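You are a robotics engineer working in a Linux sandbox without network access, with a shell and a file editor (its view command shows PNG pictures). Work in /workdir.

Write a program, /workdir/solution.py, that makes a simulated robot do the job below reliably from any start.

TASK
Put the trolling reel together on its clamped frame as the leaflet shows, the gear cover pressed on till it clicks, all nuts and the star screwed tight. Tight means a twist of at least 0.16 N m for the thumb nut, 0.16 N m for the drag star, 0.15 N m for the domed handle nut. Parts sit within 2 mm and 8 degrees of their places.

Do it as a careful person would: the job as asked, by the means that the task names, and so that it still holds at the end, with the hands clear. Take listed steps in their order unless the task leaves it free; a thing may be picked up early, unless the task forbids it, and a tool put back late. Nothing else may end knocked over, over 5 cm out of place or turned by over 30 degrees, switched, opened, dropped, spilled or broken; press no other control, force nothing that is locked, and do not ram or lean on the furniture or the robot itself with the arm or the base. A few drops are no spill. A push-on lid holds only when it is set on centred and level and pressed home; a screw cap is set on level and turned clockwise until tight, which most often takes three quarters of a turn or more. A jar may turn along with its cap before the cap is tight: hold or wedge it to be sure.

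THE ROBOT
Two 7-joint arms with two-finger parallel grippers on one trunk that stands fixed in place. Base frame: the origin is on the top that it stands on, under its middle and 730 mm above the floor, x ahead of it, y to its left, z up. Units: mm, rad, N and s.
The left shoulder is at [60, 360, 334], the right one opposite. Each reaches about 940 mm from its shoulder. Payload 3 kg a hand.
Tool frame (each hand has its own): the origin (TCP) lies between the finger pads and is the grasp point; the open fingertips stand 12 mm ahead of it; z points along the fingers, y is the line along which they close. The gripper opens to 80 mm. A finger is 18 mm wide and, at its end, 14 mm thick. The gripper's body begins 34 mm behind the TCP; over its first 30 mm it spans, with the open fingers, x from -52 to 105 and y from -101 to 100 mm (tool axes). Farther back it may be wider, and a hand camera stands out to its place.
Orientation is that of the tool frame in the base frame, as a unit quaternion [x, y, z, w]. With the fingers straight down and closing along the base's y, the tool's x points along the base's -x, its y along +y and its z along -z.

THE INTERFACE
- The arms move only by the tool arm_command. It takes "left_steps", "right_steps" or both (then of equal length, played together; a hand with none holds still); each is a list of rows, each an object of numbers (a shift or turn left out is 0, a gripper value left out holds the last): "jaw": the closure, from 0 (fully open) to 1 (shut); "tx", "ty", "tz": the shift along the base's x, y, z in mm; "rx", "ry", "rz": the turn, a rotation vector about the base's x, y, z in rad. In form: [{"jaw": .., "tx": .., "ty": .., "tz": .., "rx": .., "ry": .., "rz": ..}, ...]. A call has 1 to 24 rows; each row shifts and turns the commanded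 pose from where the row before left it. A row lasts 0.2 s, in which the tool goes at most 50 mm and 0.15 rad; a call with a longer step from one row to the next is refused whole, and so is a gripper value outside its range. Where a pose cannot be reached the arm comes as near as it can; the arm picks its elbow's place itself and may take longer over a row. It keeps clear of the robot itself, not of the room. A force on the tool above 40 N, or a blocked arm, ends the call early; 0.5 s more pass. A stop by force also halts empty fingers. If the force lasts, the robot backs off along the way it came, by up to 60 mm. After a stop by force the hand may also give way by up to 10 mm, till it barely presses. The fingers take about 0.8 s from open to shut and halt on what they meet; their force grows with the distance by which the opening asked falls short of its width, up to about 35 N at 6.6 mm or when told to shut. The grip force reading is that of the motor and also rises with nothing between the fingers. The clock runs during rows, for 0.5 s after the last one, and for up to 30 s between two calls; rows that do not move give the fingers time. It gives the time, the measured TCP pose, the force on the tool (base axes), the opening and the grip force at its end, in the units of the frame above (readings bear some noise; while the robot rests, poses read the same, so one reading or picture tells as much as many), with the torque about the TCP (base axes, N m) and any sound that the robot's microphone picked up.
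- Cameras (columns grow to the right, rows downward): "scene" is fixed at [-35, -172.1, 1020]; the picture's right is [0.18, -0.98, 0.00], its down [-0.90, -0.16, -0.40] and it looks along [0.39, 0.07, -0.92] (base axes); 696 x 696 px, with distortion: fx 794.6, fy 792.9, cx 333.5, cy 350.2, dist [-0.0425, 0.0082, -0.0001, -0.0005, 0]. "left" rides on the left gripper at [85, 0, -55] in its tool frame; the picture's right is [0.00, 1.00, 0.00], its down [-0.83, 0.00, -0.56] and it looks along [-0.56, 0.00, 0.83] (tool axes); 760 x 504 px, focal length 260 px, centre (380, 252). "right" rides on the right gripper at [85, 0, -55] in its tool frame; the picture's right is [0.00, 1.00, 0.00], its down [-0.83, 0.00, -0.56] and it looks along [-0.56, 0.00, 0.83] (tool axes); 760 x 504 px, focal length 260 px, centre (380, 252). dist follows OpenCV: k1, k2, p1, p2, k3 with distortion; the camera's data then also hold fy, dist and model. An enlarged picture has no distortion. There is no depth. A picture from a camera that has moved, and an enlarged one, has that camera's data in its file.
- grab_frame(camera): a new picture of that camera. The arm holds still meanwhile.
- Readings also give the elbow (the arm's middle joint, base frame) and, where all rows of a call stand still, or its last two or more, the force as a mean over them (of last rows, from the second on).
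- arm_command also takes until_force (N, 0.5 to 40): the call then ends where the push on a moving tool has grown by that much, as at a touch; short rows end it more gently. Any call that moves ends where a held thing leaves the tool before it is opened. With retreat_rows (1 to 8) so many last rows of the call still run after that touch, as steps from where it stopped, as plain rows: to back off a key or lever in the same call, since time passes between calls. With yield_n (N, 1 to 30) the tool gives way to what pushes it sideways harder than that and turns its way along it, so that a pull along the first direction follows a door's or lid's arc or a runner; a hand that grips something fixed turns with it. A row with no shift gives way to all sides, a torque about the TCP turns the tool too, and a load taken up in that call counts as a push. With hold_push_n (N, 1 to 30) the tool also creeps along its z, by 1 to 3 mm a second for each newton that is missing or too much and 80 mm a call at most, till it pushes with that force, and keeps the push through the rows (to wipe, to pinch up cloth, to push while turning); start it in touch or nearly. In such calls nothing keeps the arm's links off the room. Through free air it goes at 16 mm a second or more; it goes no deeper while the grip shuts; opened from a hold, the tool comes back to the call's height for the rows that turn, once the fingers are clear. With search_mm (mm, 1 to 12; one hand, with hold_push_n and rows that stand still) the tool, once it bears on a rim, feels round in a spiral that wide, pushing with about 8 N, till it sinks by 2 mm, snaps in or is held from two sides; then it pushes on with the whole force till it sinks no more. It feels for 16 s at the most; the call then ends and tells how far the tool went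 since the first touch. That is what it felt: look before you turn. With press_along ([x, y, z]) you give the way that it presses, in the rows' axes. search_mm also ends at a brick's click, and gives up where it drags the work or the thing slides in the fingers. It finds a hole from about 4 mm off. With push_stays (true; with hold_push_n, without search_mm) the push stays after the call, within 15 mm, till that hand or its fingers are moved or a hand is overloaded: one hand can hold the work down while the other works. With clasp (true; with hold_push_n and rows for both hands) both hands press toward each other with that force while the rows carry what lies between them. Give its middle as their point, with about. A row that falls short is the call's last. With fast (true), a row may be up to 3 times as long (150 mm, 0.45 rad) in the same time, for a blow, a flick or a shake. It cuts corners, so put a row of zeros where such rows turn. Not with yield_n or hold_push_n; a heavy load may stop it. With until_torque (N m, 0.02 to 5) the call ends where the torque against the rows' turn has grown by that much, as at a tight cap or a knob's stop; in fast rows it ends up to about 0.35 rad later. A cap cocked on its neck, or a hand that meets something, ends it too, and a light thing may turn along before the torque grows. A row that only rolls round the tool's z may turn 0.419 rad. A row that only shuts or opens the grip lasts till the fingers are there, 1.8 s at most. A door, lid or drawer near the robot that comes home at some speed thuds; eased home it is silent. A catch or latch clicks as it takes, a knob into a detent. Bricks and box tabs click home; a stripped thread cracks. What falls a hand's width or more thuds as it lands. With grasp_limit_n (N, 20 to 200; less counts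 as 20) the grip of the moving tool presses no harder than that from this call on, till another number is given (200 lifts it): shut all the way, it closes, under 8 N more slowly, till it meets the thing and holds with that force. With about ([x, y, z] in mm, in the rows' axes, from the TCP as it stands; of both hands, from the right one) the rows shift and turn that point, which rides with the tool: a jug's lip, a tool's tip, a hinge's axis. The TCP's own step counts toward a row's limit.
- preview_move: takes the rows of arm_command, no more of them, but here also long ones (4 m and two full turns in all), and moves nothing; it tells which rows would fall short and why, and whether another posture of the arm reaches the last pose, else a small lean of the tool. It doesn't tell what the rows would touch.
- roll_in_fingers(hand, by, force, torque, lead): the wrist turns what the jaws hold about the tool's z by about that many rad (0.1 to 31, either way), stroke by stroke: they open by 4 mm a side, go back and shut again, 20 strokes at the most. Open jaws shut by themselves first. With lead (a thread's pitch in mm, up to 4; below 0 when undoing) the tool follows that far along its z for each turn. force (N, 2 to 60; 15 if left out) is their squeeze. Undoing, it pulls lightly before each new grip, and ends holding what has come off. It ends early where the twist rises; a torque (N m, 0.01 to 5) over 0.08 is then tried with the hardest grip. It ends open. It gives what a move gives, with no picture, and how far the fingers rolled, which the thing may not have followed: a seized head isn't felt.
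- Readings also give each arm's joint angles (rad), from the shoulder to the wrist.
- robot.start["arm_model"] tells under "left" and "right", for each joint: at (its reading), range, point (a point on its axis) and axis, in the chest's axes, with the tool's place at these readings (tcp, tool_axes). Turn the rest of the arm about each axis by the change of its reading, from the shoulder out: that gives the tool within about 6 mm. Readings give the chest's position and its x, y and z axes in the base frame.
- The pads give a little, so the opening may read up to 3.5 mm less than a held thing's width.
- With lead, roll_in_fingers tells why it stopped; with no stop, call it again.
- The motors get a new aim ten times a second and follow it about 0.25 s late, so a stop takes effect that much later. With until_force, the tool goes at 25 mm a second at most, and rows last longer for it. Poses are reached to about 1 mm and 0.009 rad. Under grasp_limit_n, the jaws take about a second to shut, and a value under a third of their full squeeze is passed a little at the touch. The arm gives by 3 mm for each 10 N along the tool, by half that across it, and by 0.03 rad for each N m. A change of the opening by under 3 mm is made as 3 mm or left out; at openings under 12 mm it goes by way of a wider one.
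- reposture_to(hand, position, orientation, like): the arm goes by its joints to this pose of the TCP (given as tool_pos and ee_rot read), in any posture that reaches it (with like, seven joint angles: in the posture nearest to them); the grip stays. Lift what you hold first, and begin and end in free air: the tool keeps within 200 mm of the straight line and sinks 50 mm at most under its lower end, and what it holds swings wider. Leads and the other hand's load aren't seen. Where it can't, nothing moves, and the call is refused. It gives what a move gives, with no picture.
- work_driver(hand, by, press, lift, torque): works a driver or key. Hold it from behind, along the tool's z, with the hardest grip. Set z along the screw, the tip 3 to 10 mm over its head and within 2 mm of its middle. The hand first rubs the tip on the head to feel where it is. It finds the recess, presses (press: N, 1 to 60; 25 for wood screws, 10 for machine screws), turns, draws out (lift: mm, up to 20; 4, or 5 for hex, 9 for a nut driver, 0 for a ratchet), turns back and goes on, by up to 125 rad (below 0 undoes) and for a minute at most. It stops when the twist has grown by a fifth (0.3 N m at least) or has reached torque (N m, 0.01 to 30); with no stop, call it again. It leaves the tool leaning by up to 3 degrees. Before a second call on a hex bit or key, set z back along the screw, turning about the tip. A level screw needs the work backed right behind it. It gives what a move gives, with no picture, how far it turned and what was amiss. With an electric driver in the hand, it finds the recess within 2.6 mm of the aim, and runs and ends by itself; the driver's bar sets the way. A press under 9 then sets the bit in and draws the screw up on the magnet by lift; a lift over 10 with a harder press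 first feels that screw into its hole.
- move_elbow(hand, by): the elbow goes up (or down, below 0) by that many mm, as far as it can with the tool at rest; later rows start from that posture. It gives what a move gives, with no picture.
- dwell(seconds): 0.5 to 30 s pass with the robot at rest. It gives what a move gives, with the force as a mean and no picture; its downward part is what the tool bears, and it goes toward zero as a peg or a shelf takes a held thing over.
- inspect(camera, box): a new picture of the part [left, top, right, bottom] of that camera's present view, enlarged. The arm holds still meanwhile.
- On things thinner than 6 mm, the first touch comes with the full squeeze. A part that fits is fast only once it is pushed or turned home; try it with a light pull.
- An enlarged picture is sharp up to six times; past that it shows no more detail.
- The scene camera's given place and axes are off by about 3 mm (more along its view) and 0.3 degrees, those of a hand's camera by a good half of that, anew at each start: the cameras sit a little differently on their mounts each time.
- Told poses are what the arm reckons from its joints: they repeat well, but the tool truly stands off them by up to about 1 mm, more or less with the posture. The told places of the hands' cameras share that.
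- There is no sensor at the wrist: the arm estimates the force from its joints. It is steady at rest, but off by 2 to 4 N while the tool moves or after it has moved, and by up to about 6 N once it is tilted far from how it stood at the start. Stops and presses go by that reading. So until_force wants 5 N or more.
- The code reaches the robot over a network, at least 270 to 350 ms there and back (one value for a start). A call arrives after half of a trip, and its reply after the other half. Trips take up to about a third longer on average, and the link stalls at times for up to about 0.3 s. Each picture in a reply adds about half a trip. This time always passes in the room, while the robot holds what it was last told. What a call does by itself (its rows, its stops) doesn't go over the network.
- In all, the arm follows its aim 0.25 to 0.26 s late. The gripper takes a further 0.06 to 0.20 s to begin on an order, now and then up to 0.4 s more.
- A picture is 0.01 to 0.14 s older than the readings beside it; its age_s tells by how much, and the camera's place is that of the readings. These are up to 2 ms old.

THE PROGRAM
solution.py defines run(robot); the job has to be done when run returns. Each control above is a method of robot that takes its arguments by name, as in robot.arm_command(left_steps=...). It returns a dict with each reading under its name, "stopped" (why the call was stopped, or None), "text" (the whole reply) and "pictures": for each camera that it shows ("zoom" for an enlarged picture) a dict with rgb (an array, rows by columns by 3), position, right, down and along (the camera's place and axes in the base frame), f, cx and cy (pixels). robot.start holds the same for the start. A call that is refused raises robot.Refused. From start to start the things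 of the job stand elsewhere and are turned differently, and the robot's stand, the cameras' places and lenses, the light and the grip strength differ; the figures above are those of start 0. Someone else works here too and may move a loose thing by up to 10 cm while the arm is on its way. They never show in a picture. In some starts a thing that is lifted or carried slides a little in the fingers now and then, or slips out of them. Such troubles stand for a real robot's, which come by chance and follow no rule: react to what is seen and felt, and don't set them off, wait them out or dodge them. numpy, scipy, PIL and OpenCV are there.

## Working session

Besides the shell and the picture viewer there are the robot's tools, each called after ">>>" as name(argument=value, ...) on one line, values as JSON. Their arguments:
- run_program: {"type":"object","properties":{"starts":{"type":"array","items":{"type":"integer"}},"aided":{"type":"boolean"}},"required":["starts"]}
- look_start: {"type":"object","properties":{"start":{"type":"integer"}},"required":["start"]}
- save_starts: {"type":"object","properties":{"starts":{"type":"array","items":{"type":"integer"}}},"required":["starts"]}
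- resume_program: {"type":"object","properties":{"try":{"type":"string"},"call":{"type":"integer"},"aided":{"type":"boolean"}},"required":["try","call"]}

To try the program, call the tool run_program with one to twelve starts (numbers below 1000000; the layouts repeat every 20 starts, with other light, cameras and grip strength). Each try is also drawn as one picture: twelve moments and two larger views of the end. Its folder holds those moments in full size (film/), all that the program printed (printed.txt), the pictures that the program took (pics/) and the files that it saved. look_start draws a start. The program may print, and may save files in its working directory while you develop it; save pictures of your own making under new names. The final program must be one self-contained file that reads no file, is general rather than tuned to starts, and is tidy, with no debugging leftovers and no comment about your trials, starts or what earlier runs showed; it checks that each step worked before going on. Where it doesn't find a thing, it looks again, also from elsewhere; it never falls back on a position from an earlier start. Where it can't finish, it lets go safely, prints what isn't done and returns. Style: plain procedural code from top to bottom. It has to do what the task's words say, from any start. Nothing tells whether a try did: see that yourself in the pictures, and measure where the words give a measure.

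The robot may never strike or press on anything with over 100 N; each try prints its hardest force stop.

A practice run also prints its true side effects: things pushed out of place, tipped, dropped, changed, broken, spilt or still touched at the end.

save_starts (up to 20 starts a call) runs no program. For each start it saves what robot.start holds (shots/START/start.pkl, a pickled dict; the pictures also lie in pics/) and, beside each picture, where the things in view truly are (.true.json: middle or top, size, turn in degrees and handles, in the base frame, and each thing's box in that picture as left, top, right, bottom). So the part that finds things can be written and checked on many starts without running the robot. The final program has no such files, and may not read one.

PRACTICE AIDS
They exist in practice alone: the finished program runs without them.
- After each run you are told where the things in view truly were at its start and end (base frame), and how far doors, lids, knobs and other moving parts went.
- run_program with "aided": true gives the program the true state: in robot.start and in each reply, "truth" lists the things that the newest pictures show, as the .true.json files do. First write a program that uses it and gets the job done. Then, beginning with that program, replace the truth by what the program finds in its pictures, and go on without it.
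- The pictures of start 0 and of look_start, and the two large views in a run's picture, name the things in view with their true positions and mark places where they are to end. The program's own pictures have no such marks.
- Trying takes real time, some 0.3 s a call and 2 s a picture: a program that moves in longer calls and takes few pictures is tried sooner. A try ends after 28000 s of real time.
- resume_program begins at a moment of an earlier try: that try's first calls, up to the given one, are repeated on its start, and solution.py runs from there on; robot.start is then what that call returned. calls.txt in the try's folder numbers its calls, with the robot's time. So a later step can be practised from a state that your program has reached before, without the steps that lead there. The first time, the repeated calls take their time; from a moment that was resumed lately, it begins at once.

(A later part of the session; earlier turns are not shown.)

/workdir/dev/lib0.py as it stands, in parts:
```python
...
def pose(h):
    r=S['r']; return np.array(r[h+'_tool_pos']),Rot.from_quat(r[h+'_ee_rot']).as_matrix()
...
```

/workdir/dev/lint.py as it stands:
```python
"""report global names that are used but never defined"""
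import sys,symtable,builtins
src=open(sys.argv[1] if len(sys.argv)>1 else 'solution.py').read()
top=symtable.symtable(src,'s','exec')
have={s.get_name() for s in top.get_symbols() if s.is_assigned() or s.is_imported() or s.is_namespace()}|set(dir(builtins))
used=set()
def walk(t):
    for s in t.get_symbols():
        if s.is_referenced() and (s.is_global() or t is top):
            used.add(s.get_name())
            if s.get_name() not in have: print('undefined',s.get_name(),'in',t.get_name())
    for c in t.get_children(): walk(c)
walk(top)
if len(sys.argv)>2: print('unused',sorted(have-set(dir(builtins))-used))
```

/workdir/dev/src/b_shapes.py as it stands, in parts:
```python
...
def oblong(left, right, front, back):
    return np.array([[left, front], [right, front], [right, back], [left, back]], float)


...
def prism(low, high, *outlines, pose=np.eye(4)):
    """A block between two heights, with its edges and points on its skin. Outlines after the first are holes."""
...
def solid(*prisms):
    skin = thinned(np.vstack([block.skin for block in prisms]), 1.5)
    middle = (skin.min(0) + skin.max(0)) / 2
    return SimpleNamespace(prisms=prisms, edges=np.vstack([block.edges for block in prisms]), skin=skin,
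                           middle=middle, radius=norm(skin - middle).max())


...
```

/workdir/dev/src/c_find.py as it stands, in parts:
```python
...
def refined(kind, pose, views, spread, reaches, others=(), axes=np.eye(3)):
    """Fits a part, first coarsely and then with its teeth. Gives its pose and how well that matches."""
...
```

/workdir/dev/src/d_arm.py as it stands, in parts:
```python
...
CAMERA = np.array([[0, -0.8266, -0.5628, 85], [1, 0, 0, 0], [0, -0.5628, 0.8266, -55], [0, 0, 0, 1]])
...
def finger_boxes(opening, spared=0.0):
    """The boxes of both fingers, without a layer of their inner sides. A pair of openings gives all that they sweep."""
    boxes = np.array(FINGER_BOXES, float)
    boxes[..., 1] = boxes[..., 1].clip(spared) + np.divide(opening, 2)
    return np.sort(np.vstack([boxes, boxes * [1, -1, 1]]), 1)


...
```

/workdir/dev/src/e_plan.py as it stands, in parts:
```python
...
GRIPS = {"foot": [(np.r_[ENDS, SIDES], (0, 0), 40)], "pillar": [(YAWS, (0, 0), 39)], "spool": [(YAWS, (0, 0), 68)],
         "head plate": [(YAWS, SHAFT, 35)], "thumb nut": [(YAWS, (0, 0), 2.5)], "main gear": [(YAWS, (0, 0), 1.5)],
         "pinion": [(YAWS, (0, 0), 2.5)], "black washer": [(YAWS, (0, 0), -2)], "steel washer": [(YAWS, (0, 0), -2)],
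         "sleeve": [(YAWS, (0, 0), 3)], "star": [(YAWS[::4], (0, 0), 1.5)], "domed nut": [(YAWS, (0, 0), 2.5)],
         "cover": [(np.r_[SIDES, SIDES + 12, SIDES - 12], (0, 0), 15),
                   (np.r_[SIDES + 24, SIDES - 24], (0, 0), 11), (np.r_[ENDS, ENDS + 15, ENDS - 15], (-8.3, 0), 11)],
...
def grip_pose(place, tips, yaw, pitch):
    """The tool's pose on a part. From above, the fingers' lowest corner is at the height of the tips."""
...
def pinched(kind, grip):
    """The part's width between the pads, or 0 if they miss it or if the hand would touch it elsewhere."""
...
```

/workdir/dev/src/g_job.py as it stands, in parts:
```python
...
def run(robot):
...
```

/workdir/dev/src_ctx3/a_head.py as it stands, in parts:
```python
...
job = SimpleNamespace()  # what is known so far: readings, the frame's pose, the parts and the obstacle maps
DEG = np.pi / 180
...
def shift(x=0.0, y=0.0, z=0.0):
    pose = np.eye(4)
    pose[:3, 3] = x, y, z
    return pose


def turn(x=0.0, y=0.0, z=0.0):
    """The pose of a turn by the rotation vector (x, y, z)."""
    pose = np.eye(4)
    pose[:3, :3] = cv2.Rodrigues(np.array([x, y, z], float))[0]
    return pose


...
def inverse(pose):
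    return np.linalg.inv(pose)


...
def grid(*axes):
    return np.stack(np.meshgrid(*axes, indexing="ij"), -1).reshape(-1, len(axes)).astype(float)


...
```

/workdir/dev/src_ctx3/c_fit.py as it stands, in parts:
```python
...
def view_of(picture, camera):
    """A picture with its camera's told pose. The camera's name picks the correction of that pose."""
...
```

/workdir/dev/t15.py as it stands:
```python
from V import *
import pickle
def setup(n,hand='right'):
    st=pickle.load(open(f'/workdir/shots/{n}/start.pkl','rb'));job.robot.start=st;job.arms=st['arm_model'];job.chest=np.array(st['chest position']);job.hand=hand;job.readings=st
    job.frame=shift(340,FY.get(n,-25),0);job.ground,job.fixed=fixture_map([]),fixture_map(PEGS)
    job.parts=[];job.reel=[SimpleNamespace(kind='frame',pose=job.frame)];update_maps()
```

View /workdir/v/a.png

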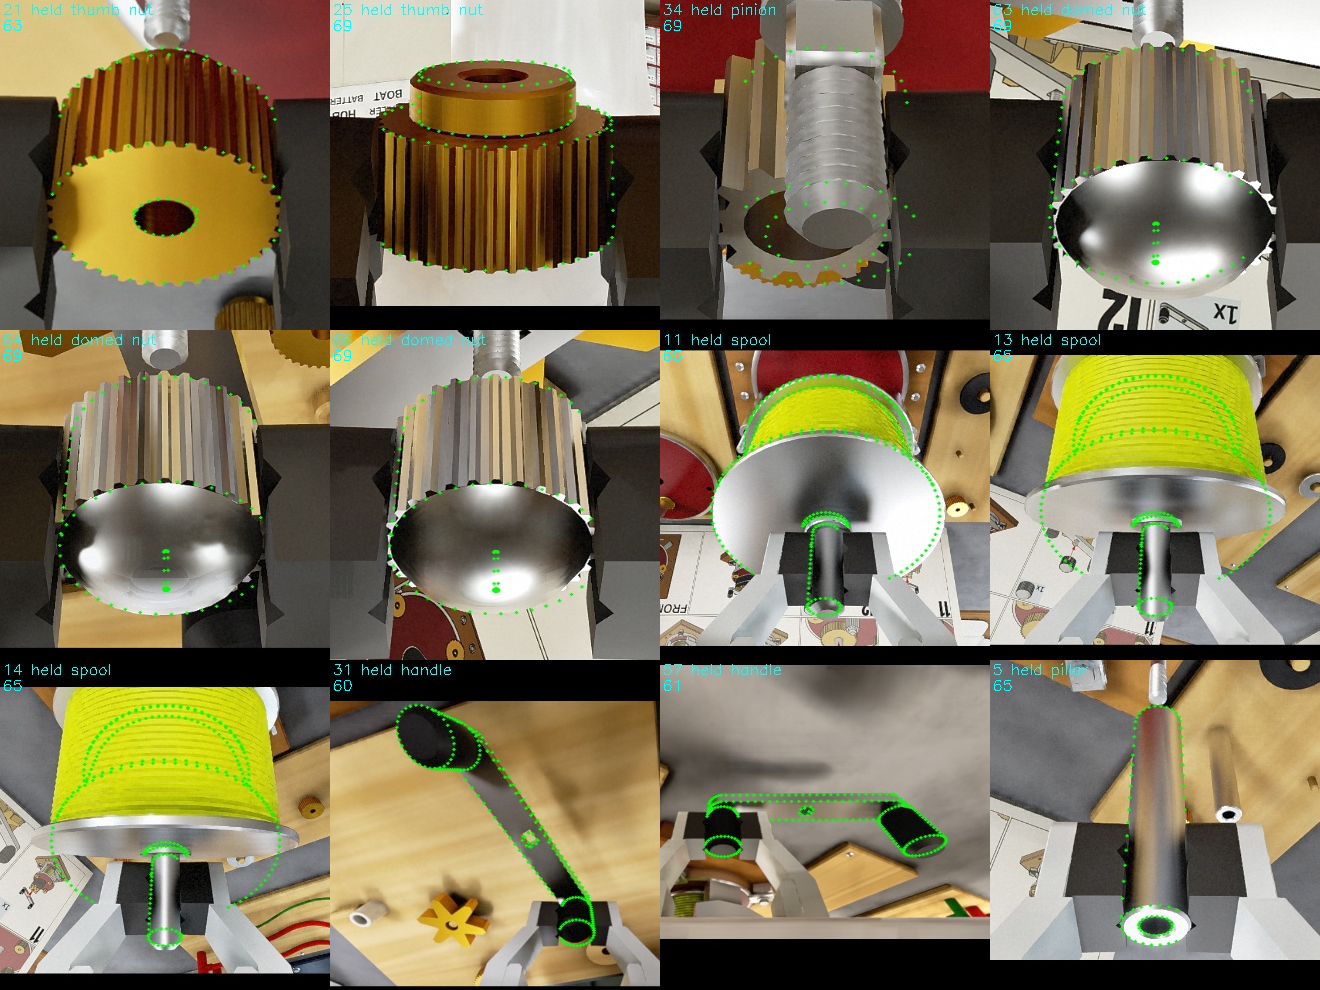

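```bash
cd /workdir; python3 - <<'E'
import re,glob,collections,numpy as np
for f in sorted(glob.glob('runs/028*/log.txt')):
    n=f.split('start')[1][:2];hand='?';D=collections.defaultdict(list);kind='';se=[];cal=[]
    for l in open(f):
        m=re.match(r'\d+    \. ([lr]) ',l)
        if m: hand=m[1]
        m=re.match(r'\d+ has_slid (.*?) (True|False) d\[(.*?)\].*tight([\d.]+) loose([\d.]+) d\[(.*?)\]',l)
        if m:
            kind=m[1]
            if float(m[5])>.8: D[hand].append([float(x) for x in m[6].split()])
        if 'search_mm' in l: se.append(hand+':'+kind.split()[0]+re.sub(r'.*q7 \S+','',l.strip())[:0])
        m=re.match(r'\d+ calibrate (\w).*mount\[(.*?)\]',l)
        if m: cal.append(m[1]+str([float(x) for x in m[2].split()]))
    print(n,*cal,{h:(np.median(v,0).round(1).tolist(),np.std(v,0).round(1)[1].item(),len(v)) for h,v in D.items()},' '.join(se))
E
grep -h "search_mm" runs/028*/log.txt | sed 's/.*q7 [-0-9.]* //' | cut -c1-150 | sed 's/[0-9.]\+/N/g' | sort | uniq -c
```

```text
60 l[0.8, -0.2, -0.2] r[-0.4, 1.1, -3.1] {'r': ([-0.5, -0.3, -0.4], 0.7, 8), 'l': ([0.6, 0.0, -0.7], 0.4, 7)} r:pillar l:main l:main r:black r:steel l:sleeve r:domed
61 l[-0.1, -0.6, 0.9] r[-0.5, -1.1, -2.0] {'r': ([-0.7, 0.0, -0.3], 0.6, 9), 'l': ([0.5, -0.2, 0.2], 0.4, 4)} r:thumb l:main l:pinion l:black r:steel l:handle
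63 l[2.3, -1.0, 1.2] r[0.7, -0.7, -0.3] {'l': ([0.3, -0.2, -1.0], 0.2, 11), 'r': ([-0.6, 0.6, 0.6], 0.6, 4)} l:foot l:pillar l:thumb r:main l:steel r:star
65 l[1.6, -1.3, -1.1] r[1.3, -0.2, 0.7] {'r': ([-0.4, 0.3, 0.7], 0.6, 11), 'l': ([0.1, 0.1, -0.4], 0.4, 5)} r:spool r:spool r:spool r:spool r:spool r:spool r:thumb r:thumb l:main r:black r:steel r:sleeve
66 l[-1.2, -0.4, 3.1] r[3.7, 2.4, 0.9] {'l': ([0.6, -0.2, -0.4], 0.4, 5), 'r': ([-1.4, -0.3, -4.8], 0.0, 1)} 
68 l[1.2, -1.1, -1.1] r[0.8, 0.1, 0.3] {'r': ([0.2, -0.4, -0.1], 0.7, 7), 'l': ([0.6, 0.0, -0.3], 0.2, 7)} r:pillar r:pillar r:spool l:thumb l:main r:black r:steel l:sleeve
69 l[-1.9, -0.5, -0.5] r[-0.5, -1.3, 2.5] {'l': ([0.1, -0.0, -0.4], 0.3, 10), 'r': ([-0.8, 0.1, -0.2], 0.4, 2)} l:pillar l:head r:thumb l:main r:pinion r:black r:steel r:steel l:sleeve l:handle
70 l[-0.8, 1.7, -1.9] r[0.2, -0.7, -1.6] {'r': ([-0.6, -0.2, -0.5], 0.3, 5), 'l': ([0.0, 0.3, -0.9], 0.0, 1)} r:foot l:pillar
71 l[-0.1, 0.9, -4.6] r[0.5, -0.3, 0.4] {'r': ([-0.2, 0.4, -0.4], 0.7, 8), 'l': ([-0.4, -0.2, -0.8], 0.5, 6)} l:pillar r:head l:main r:black r:steel r:sleeve
76 l[-1.2, -1.3, 0.7] r[-1.3, -0.1, -3.0] {'r': ([-0.4, -0.2, -0.3], 0.6, 12), 'l': ([-0.4, -0.0, 0.2], 0.6, 2)} r:pillar r:steel r:sleeve l:star
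      2 the left tool went since the first touch: [-N, -N, -N] | stopped in row N (left hand): it sank and bears again, or is held from two sides; ~ is
      2 the left tool went since the first touch: [-N, -N, -N] | stopped in row N (left hand): it sank and bears again, or is held from two sides; ~ is 
      1 the left tool went since the first touch: [-N, -N, N] | head pan, tilt: [-N, N] | stopped in row N (left hand): it sank and bears again,
      1 the left tool went since the first touch: [-N, -N, N] | stopped in row N (left hand): it sank and bears again, or is held from two sides; ~ is n
      1 the left tool went since the first touch: [-N, -N, N] | stopped in row N (left hand): the force on the tool passed its limit at N N (the readin
      6 the left tool went since the first touch: [-N, N, -N] | stopped in row N (left hand): it sank and bears again, or is held from two sides; ~ is 
      2 the left tool went since the first touch: [-N, N, -N] | stopped in row N (left hand): it sank and bears again, or is held from two sides; ~ is n
      1 the left tool went since the first touch: [N, -N, -N] | stopped in row N (left hand): it sank and bears again, or is held from two sides; ~ is n
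      7 the left tool went since the first touch: [N, N, -N] | stopped in row N (left hand): it sank and bears again, or is held from two sides; ~ is n
      1 the left tool went since the first touch: [N, N, N] | stopped in row N (left hand): it sank and bears again, or is held from two sides; ~ is now
      1 the right tool went since the first touch: [-N, -N, -N]
      1 the right tool went since the first touch: [-N, -N, -N] | head pan, tilt: [-N, N] | stopped in row N (right hand): it sank and bears ag
      1 the right tool went since the first touch: [-N, -N, -N] | head pan, tilt: [-N, N] | stopped in row N (right hand): it sank and bears aga
      3 the right tool went since the first touch: [-N, -N, -N] | stopped in row N (right hand): it sank and bears again, or is held from two sides; ~ 
      2 the right tool went since the first touch: [-N, -N, -N] | stopped in row N (right hand): it sank and bears again, or is held from two sides; ~ i
      1 the right tool went since the first touch: [-N, -N, -N] | stopped in row N (right hand): the force on the tool passed its limit at N N (the re
      1 the right tool went since the first touch: [-N, -N, N] | stopped in row N (right hand): it sank and bears again, or is held from two sides; ~ is
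      8 the right tool went since the first touch: [-N, N, -N] | stopped in row N (right hand): it sank and bears again, or is held from two sides; ~ i
      1 the right tool went since the first touch: [N, -N, -N]
      1 the right tool went since the first touch: [N, -N, -N] | head pan, tilt: [-N, N]
      1 the right tool went since the first touch: [N, -N, -N] | head pan, tilt: [-N, N] | stopped in row N (right hand): it sank and bears aga
      2 the right tool went since the first touch: [N, -N, -N] | head pan, tilt: [-N, N] | stopped in row N (right hand): it sank and bears agai
      1 the right tool went since the first touch: [N, -N, -N] | heard: thud | stopped in row N (right hand): it sank and bears again, or is held from 
      2 the right tool went since the first touch: [N, -N, -N] | stopped in row N (right hand): it sank and bears again, or is held from two sides; ~ i
      3 the right tool went since the first touch: [N, -N, -N] | stopped in row N (right hand): it sank and bears again, or is held from two sides; ~ is
      1 the right tool went since the first touch: [N, N, -N] | head pan, tilt: [-N, N]
      3 the right tool went since the first touch: [N, N, -N] | head pan, tilt: [-N, N] | stopped in row N (right hand): it sank and bears aga
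      1 the right tool went since the first touch: [N, N, -N] | head pan, tilt: [-N, N] | stopped in row N (right hand): it sank and bears agai
      1 the right tool went since the first touch: [N, N, -N] | stopped in row N (right hand): it sank and bears again, or is held from two sides; ~ is
      2 the right tool went since the first touch: [N, N, -N] | stopped in row N (right hand): it sank and bears again, or is held from two sides; ~ is 
```

```bash
cd /workdir/dev; export OMP_NUM_THREADS=1; sed -n 1,8p ../runs/028_start69/calls.txt; cat > t32.py <<'E'
from t15 import *
import re
def held_cases(run):
    d='/workdir/runs/'+run;st=pickle.load(open(sorted(glob.glob(d+'/state*.pkl'))[0],'rb'))['job']
    calls=[(int(l.split()[0]),float(l.split()[1])) for l in open(d+'/calls.txt') if l.strip().endswith('inspect')]
    out=[];plan=None
    for l in open(d+'/log.txt'):
        m=re.match(r'\d+ plan_for (.*?) (left|right) yaw(\S+) pitch(\S+) ',l)
        if m: plan=m
        m=re.match(r'\d+    \. ([lr]) .* w (\S+) ',l)
        if m: w=float(m[2]);hand='left' if m[1]=='l' else 'right'
        m=re.match(r'(\d+) take (.*?) hover',l)
        if m: pl=plan;k=0
        m=re.match(r'(\d+) has_slid (.*?) (True|False) .*tight([\d.]+) loose([\d.]+).* (o\d+)',l)
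        if m and pl[1]==m[2]:
            c=min(calls,key=lambda c:abs(c[1]-float(m[1])))[0];kind=m[2]
            _,place,tips=GRIPS[kind][0];g=grip_pose(place,tips,float(pl[3])*DEG,float(pl[4])*DEG)
            if not pinched(kind,g) or abs(pinched(kind,g)-w-1.1)>3: continue
            out.append(SimpleNamespace(name=run[-2:]+m[6],kind=kind,grip=g,w=w,hand=hand,pic=f'{d}/pics/{c:03d}_zoom.png',mounts=st['mounts'],biases=st['biases'],frame=st['frame'],old=(float(m[4]),float(m[5]),m[3][0])))
    return out
def load(c):
    job.mounts=dict(c.mounts);job.biases=dict(c.biases);job.hand=c.hand;v=view_of(vt.load(c.pic),c.hand);T=v.told@inverse(CAMERA)
    v.blockers=[(solid(*[prism(low[2], high[2], oblong(low[0], high[0], low[1], high[1])) for low, high in finger_boxes(c.w)]),T)]
    return v,T
CASES=[c for r in sorted(glob.glob('/workdir/runs/028*')) for c in held_cases(os.path.basename(r))]
if __name__=='__main__':
  for c in CASES[int(sys.argv[1])::2]:
    v,T=load(c);k=c.kind;pose=T@inverse(c.grip);R=T[:3,:3];t=time.time()
    tight=max((refined(k,T@shift(x,y)@inverse(c.grip),[v],[.7,.7,.5,.015,.015,.015],(1.5,.8,.5),axes=R) for x,y in grid((0,-1.2,1.2),(0,-1,1))),key=lambda r:r[1])
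    loose=max((refined(k,T@shift(x,y,z)@turn(y=p)@inverse(c.grip),[v],[3,1,3,.08,.15,.08],(4,2,1,.5),axes=R) for x,y,z,p in grid((-5,0,5),(-1,1),(0,5),(-.5,-.25,0,.25,.5))),key=lambda r:r[1])
    f=lambda r:f"{r[1]:.2f} d{(R.T@(r[0]-pose)[:3,3]).round(1)} a{(R.T@np.cross(pose[:3,2],r[0][:3,2])/DEG).round(0)}"
    print(c.name,k[:7],c.old,'T',f(tight),'L',f(loose),'%.1fs'%(time.time()-t),'<<' if loose[1]>tight[1]+.1 or tight[1]<.7 else '',flush=True)
E
(python3 t32.py 0 > /tmp/p1.txt 2>&1 &  python3 t32.py 1  > /tmp/p2.txt 2>&1; wait); cat /tmp/p1.txt /tmp/p2.txt | wc -l; cat /tmp/p1.txt /tmp/p2.txt | grep "<<\|Err" | sort | sed 's/  */ /g'
```

```text
1 0.7 s preview_move
2 6.5 s arm_command
3 8.0 s arm_command
4 9.8 s move_elbow
5 10.3 s preview_move
6 14.6 s arm_command
7 15.4 s preview_move
8 19.5 s arm_command
23
60o5 pillar (0.93, 0.95, 'F') T 0.24 d[-0.5 2.1 -0.2] a[-0. -0. 0.] L 0.59 d[-15.7 3.4 -6.5] a[ -1. -11. 0.] 0.9s <<
FileNotFoundError: [Errno 2] No such file or directory: '/workdir/runs/028_start60/pics/105_zoom.json'
FileNotFoundError: [Errno 2] No such file or directory: '/workdir/runs/028_start60/pics/206_zoom.json'
```

```bash
cd /workdir; ls; ls dev dev/src; wc -l dev/src/*; cat dev/build.sh; ls runs 2>/dev/null | tail
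```

```text
dev
pics
runs
shots
solution.py
start0
v
dev:
L.sh
M.sh
O.py
V.py
build.sh
e1.py
e10.py
e2.py
e3.py
e4.py
e5.py
e6.py
e7.py
e8.py
e9.py
ed.py
lib0.py
lib1.py
lint.py
mock.py
mont.py
probe_show.py
resume
src
src_ctx3
stats.py
survey1.py
survey2.py
t1.py
t10.py
t11.py
t12.py
t13.py
t14.py
t15.py
t16.py
t17.py
t18.py
t19.py
t2.py
t20.py
t21.py
t22.py
t23.py
t24.py
t25.py
t26.py
t27.py
t28.py
t29.py
t3.py
t30.py
t31.py
t32.py
t4.py
t5.py
t6.py
t7.py
t8.py
t9.py
vt.py
x_probe.py
zdev.py

dev/src:
a_head.py
b_shapes.py
b_smap.py
c_find.py
c_fit.py
d_arm.py
e_plan.py
f_look.py
g_job.py
   73 dev/src/a_head.py
  129 dev/src/b_shapes.py
   49 dev/src/b_smap.py
  230 dev/src/c_find.py
  103 dev/src/c_fit.py
  308 dev/src/d_arm.py
  243 dev/src/e_plan.py
  167 dev/src/f_look.py
  367 dev/src/g_job.py
 1669 total
#!/bin/bash
# build.sh [extra files]: dev build;  build.sh final
cd /workdir
if [ "$1" = final ]; then cat dev/src/*.py > solution.py; else cat dev/src/*.py dev/zdev.py "$@" > solution.py; fi
python3 dev/lint.py
028_start60
028_start61
028_start63
028_start65
028_start66
028_start68
028_start69
028_start70
028_start71
028_start76
```

```bash
cd /workdir; cat dev/src/g_job.py
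```

```text
# ---------------------------------------------------------------------------------------------------- handling

def holds(width):
    return abs(reading("grip_width") + 1.1 - width) < 3 + width / 12


def check_hold():
    if not holds(job.held.width):
        raise Setback(f"the {job.held.part.kind} is not in the hand as it should be")


def unlist(part):
    job.parts, job.reel = [[other for other in parts if other is not part] for parts in (job.parts, job.reel)]


def take(part, way, views):
    """Grips the part, after a last look from right above it, and lifts it clear."""
    update_maps(without=part)
    travel(way.over, way.opening)
    last = picture(middle_of(part), SHAPES[part.kind].radius + 10)
    if refined(part.kind, part.pose, [last], [1.5, 1.5, 0.5, 0.01, 0.01, 0.03], (3, 1.5, 0.7))[1] < 0.2:
        raise Setback(f"the {part.kind} has moved")
    change = refined(part.kind, part.pose, [*views, last], [2, 2, 1, 0.003, 0.003, 0.03], (2, 1, 0.6))[0] @ inverse(part.pose)
    goal = change @ way.end @ way.grip
    settle(change @ way.over)
    play(rows_between(tool(), shift(z=4) @ goal, 5) + rows_down(6 if way.rise else 4, 1), until_force=7)
    if tool()[2, 3] > goal[2, 3] + 2.5:
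        raise Setback(f"the fingers met something on their way down to the {part.kind}")
    play([jaw_row(0)])
    off_x, _, off_z = (inverse(goal) @ tool())[:3, 3]
    if not holds(way.width) or play(rows_between(goal, change @ way.over, 8), until_force=20)["stopped"] and holds(way.width):
        play([jaw_row(way.opening)])
        raise Setback(f"the {part.kind} did not come with the hand")
    job.held = SimpleNamespace(part=part, grip=way.grip @ shift(x=off_x, z=off_z), width=way.width)
    unlist(part)
    check_hold()


def has_slid():
    """Looks at the part in the hand, corrects the grip and tells whether that has changed by much."""
    kind, hand = job.held.part.kind, tool()
    pose = hand @ inverse(job.held.grip)
    views = [picture(placed(pose, SHAPES[kind].middle), SHAPES[kind].radius + 6)]
    found, score = refined(kind, pose, views, [0.5, 0.2, 0.5, 0.004, 0.015, 0.015], (1.5, 0.8, 0.5), axes=hand[:3, :3])
    for x, z, pitch in grid((-4, 0, 4), (0, 5), (-0.2, 0, 0.2)):
        seed = hand @ shift(x=x, z=z) @ turn(y=pitch) @ inverse(job.held.grip)
        other, rival = refined(kind, seed, views, [3, 0.3, 3, 0.004, 0.15, 0.05], (4, 2, 1, 0.5), axes=hand[:3, :3])
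        if rival * 0.8 > score:
            found, score = other, rival * 0.8
    job.held.grip = inverse(found) @ hand
    move, spin = difference(pose, found)
    return norm(move) > 3 or norm(spin) > 0.1


def let_go():
    """Opens the fingers a little and draws them up and away. Gives the part, in the pose that it was left in."""
    part, opening = job.held.part, max(job.held.width, reading("grip_width")) + 7
    part.pose, job.held = tool() @ inverse(job.held.grip), None
    play([jaw_row(opening)])
    play(rows_down(-22, 8))
    return part


def set_aside(spot, unsure=False):
    """Sets the held part down on a free spot."""
    travel(shift(z=35) @ spot @ job.held.grip)
    has_slid()
    settle(shift(z=15) @ spot @ job.held.grip)
    play(rows_down(20, 1.5), until_force=6)
    part = let_go()
    part.pose = at_rest(part.kind, part.pose)
    part.dropped = bool(unsure or part.pose[2, 2] < 0.7)
    job.dropped |= {part.kind} if part.dropped else set()
    job.parts.append(part)
    update_maps()


def let_down(height):
    """Feels the held part down till the tool is at the height, and tells whether it got there."""
    for _ in range(2):
        play(rows_down(tool()[2, 3] - height + 1.5, 2), until_force=7)
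        check_hold()
        if tool()[2, 3] > height + 2.2:
            play(rows_down(0, 1) * 3, hold_push_n=10, search_mm=3, press_along=[0, 0, -1])
        if tool()[2, 3] < height + 2.2:
            return True
    return False


def add_to_reel(part, step, seat):
    unlist(part)
    step.part, part.pose = part, seat
    job.reel.append(part)
    update_maps()


def put_on(step):
    """Carries the held part to its seat, lets it down on to it and lets go."""
    job.clicked = False
    for _ in range(5):
        ways = reel_puts(step, job.held.grip, job.held.width)
        if not ways:
            break
        seat = ways[0].seat
        travel(shift(z=step.depth + 10) @ seat @ job.held.grip)
        check_hold()
        if has_slid():
            continue
        settle(shift(z=step.depth + 3) @ seat @ job.held.grip)
        if let_down((seat @ job.held.grip)[2, 3] + ways[0].short):
            return add_to_reel(let_go(), step, seat)
        checked(play(rows_down(tool()[2, 3] - (seat @ job.held.grip)[2, 3] - step.depth - 10, 8)))
    raise Setback(f"the {step.kind} does not go on")


def fetch(part, aside=False):
    """Takes the part with the hand that suits it best, to the reel or else to a free spot. Tells whether there was a way."""
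    step = min([step for step in job.steps if step.kind == part.kind], key=lambda step: bool(step.part))
    way = plan_for(part, step, aside)
    for _ in range(3):
        use(way.hand if way else nearest_hand(middle_of(part)))
        views = examine(part)
        way = plan_for(part, step, aside)
        if not way:
            break
        if way.hand == job.hand:
            take(part, way, views)
            if way.spot is None:
                put_on(step)
            else:
                set_aside(way.spot)
            return True
    return False


def make_room(part):
    """Moves away the nearest neighbour of a part that the hand cannot get at."""
    job.hard_places.append(middle_of(part))
    neighbours = sorted(job.parts, key=lambda other: norm(middle_of(other) - middle_of(part)))[1:]
    if not any(fetch(other, True) for other in neighbours if norm(middle_of(other) - middle_of(part)) < 170):
        job.stale = True
        raise Setback(f"the hand cannot get at the {part.kind}")


def lose(part):
    """Notes that a part has to be looked for anew, round the place where it was last."""
    unlist(part)
    job.lost.append((part.kind, middle_of(part)))
    job.dropped.add(part.kind)


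def recover():
    """Gets the hand free after a setback. What it still holds is set down, on a free spot if one can be got to."""
    update_maps()
    for spot in free_spots(job.held.part.kind, tool()[:3, 3])[:8] if job.held else ():
        if job.held and reading("grip_width") > 3:
            kind, grip = job.held.part.kind, job.held.grip
            tips = [tipping(np.arctan2(grip[2, 0], -grip[2, 2]) / DEG, rest) for rest in (0, 90, 180)]
            ways = [way for tip in tips if tip is not None for way in aside_puts(kind, spot, grip, job.held.width, tip)]
            if ways:
                attempt(set_aside, ways[0].seat, True)
    if job.held:
        if reading("grip_width") > 3:
            play(rows_down(tool()[2, 3], 4), until_force=6)
        lose(let_go())
    else:
        play([jaw_row(reading("grip_width") + 8)] * int(reading("grip_force") > 8) + rows_down(-25, 8))


def attempt(action, *given):
    """Tries an action once and tells whether it worked. The pose that the hand was after is shunned if it did not."""
    try:
        action(*given)
        return True
    except Setback as reason:
        print(f"Setback: {reason}.")
        job.failures.append((job.hand, job.aim))
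        return False


def persist(action, *given, tries=12):
    """Tries an action again and again, and tells whether it worked in the end."""
    for _ in range(tries):
        if attempt(action, *given):
            return True
        attempt(recover)
    return False


# ---------------------------------------------------------------------------------------------------- fastening

def give_up_seat(step, reason):
    lose(step.part)
    step.part = None
    raise Setback(f"the {step.kind} {reason}")


def check_seat(step):
    """Makes sure by sight that the step's part is on its seat. Of a threaded part, it notes how far down and round it is."""
    way_down, views = step.thread[1] if step.thread else 0, []
    for _ in range(2):
        views = two_looks(middle_of(step.part), SHAPES[step.kind].radius + 10, 40 * DEG, views)
        pose, score = seen_on_reel(step, views, np.arange(-way_down, step.depth, 1.5 if step.thread else 3))
        if score > 0.35 and -way_down - 3.2 < pose[2, 3] - step.seat[2, 3] < 3.2:
            step.part.pose = pose if step.thread else step.part.pose
            return
    give_up_seat(step, "is not on its seat")


def click_home(step):
    """Presses the cover down with the fingertips on both sides of the sleeve, harder each time, till it clicks."""
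    poses = np.array([step.seat @ shift(z=66) @ downward(yaw * DEG) for yaw in YAWS])
    for force, pace in ((22, 1), (32, 1), (40, 1), (40, 3)):
        if not job.clicked:
            use(nearest_hand(step.seat[:3, 3]))
            settle(shift(z=-24) @ poses[travel_to_best(poses, np.zeros(len(poses)), 25)])
            play(rows_down(27, pace), until_force=force)
            checked(play(rows_down(-30, 8)))
    if not job.clicked:
        give_up_seat(step, "does not click")


def screw(step, stroke, opening):
    """Turns the step's part clockwise, stroke by stroke, and tells whether it was felt to be tight.

    The last strokes are short rolls that feel the twist, which a pitched hand cannot make. On a tight nut the pads
    slip, but not on the star, so that is rolled from a turn earlier.
    """
    part, (lead, way_down) = step.part, step.thread
    home = step.seat[2, 3] - way_down
    left = 2 * np.pi * np.clip(part.pose[2, 3] - home, 0, way_down) / lead
    travel(shift(z=20) @ screw_grip(step, part.pose[2, 3], stroke.yaw, stroke.pitch), opening)
    checked(play(rows_down(20, 4), until_force=10))
    tight = False
    while not tight and left > -5 * np.pi:
        plain = stroke.sweep if stroke.pitch else (left + (-2 if step.kind == "star" else 0.8) * np.pi) // SIXTH * SIXTH
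        sweep = min(stroke.sweep, max(plain, SIXTH))
        shares = np.linspace(0, sweep, 1 + int(np.ceil(sweep / (0.145 if stroke.pitch else 0.4))))
        heights = home + (left - shares).clip(0) * lead / 2 / np.pi
        poses = [screw_grip(step, height, stroke.yaw - share, stroke.pitch) for height, share in zip(heights, shares)]
        rows = [rows_between(*pair, twist=1)[0] for pair in zip(poses, poses[1:])]
        if plain > 0:
            stop = play(rows_between(tool(), poses[0]) + [jaw_row(0)] + rows, until_torque=0.5)["stopped"]
            if not opening - 22 < reading("grip_width") < opening - 4 or "force" in (stop or ""):
                raise Setback(f"the fingers do not get round with the {step.kind}")
            tight = bool(stop) and step.kind == "star"
        else:
            checked(play(rows_between(tool(), poses[0])))
            reply = call("roll_in_fingers", hand=job.hand, by=sweep, force=60, torque=TWIST, lead=lead)
            tight = "rose to the torque" in reply["text"]
        done = np.argmin([row_count(tool(), other) for other in poses])
        left -= max(shares[done], sweep / 2)
        part.pose[2, 3] = heights[done]
        back = [{key: -value for key, value in row.items()} for row in rows[:done]][::-1]
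        checked(play([jaw_row(opening)] + ([] if tight else back)))
    checked(play(rows_down(-20, 8)))
    return tight


def tighten(step):
    """Screws the step's part down till it is tight and seen to be home. One that was home and is turned on is tight too."""
    opening, nearly_home = 62 if step.kind == "star" else 29, step.seat[2, 3] - step.thread[1] + 1.6
    for _ in range(4):
        update_maps(without=step.part)
        ways = by_hands(strokes, step, opening)
        update_maps()
        if not ways:
            break
        use(ways[0].hand)
        was_home = step.part.pose[2, 3] < nearly_home
        tight = screw(step, ways[0], opening) or was_home
        check_seat(step)
        if tight and step.part.pose[2, 3] < nearly_home:
            return update_maps()
    raise Setback(f"the {step.kind} does not get tight")


# ---------------------------------------------------------------------------------------------------- the job

def get_ready():
    """Finds the frame, learns from it how both cameras sit, and lists the parts."""
    set_frame(find_frame())
    job.unseen = 105
    update_maps()
    first = nearest_hand(job.frame[:3, 3])
    use(HANDS[1 - HANDS.index(first)])
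    other = calibrate()[0]
    use(first)
    pose, views = calibrate()
    job.biases[other_hand()] += (pose - other)[:3, 3]
    set_frame(pose)
    job.reel = [SimpleNamespace(kind="frame", pose=pose)]
    survey(views)


def catch_up():
    """Looks for lost parts, and over the whole workplace if the list of parts is still not right."""
    while job.lost:
        job.stale = not hunt(*job.lost.pop()) or job.stale
    if job.stale:
        survey()
        for kind in job.dropped:
            if any(step.kind == kind and not step.part for step in job.steps):
                hunt(kind, job.frame[:3, 3])


def on_seat(part, step):
    here, there = body(part), placed(step.seat, SHAPES[step.kind].skin)
    return np.abs([here.min(0) - there.min(0), here.max(0) - there.max(0)]).max() < 4


def bring(step):
    """Gets a part for the step on to its seat, by way of free spots if need be."""
    for _ in range(6):
        catch_up()
        parts = sorted([part for part in job.parts if part.kind == step.kind], key=lambda part: -part.score * (1 + part.dropped))
        seated = [part for part in parts if on_seat(part, step)]  # a part that slipped out over its seat may have slid on
        if not parts:
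            job.stale = True
            job.dropped.add(step.kind)
            raise Setback(f"the {step.kind} was not found")
        if seated:
            add_to_reel(seated[0], step, step.seat.copy())
        elif not any(fetch(part) for part in parts):
            make_room(parts[0])
        if step.part:
            return
    raise Setback(f"the {step.kind} does not come to lie well")


def clear_the_way():
    """Moves away the parts that the growing reel would shut in."""
    catch_up()
    for part in list(job.parts):
        if norm(middle_of(part) - job.frame[:3, 3]) < 220 and shut_in(part):
            fetch(part, True)


def do_step(step):
    """Does what is left of one step of the leaflet."""
    if not step.part:
        bring(step)
    check_seat(step)
    if step.kind == "cover":
        click_home(step)
    if step.thread:
        tighten(step)


def run(robot):
    vars(job).update(robot=robot, readings=robot.start, arms=robot.start["arm_model"], chest=np.array(robot.start["chest position"]),
                     mounts={hand: np.eye(4) for hand in HANDS}, biases={hand: np.zeros(3) for hand in HANDS},
                     hand=HANDS[0], held=None, aim=np.eye(4), frame=np.eye(4), parts=[], reel=[], clicked=False,
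                     failures=[], mistakes=[], hard_places=[], lost=[], dropped=set(), surveys=0, stale=False)
    ready = persist(get_ready)
    job.steps = leaflet_steps()
    left = list(job.steps)
    while ready and left:
        if left[0].kind == "head plate":
            persist(clear_the_way, tries=4)
        if not persist(do_step, left[0]):
            break
        left.pop(0)
    persist(park, tries=4)
    print("Not done: " + ", ".join(step.kind for step in left) if left else "The reel is put together.")
```

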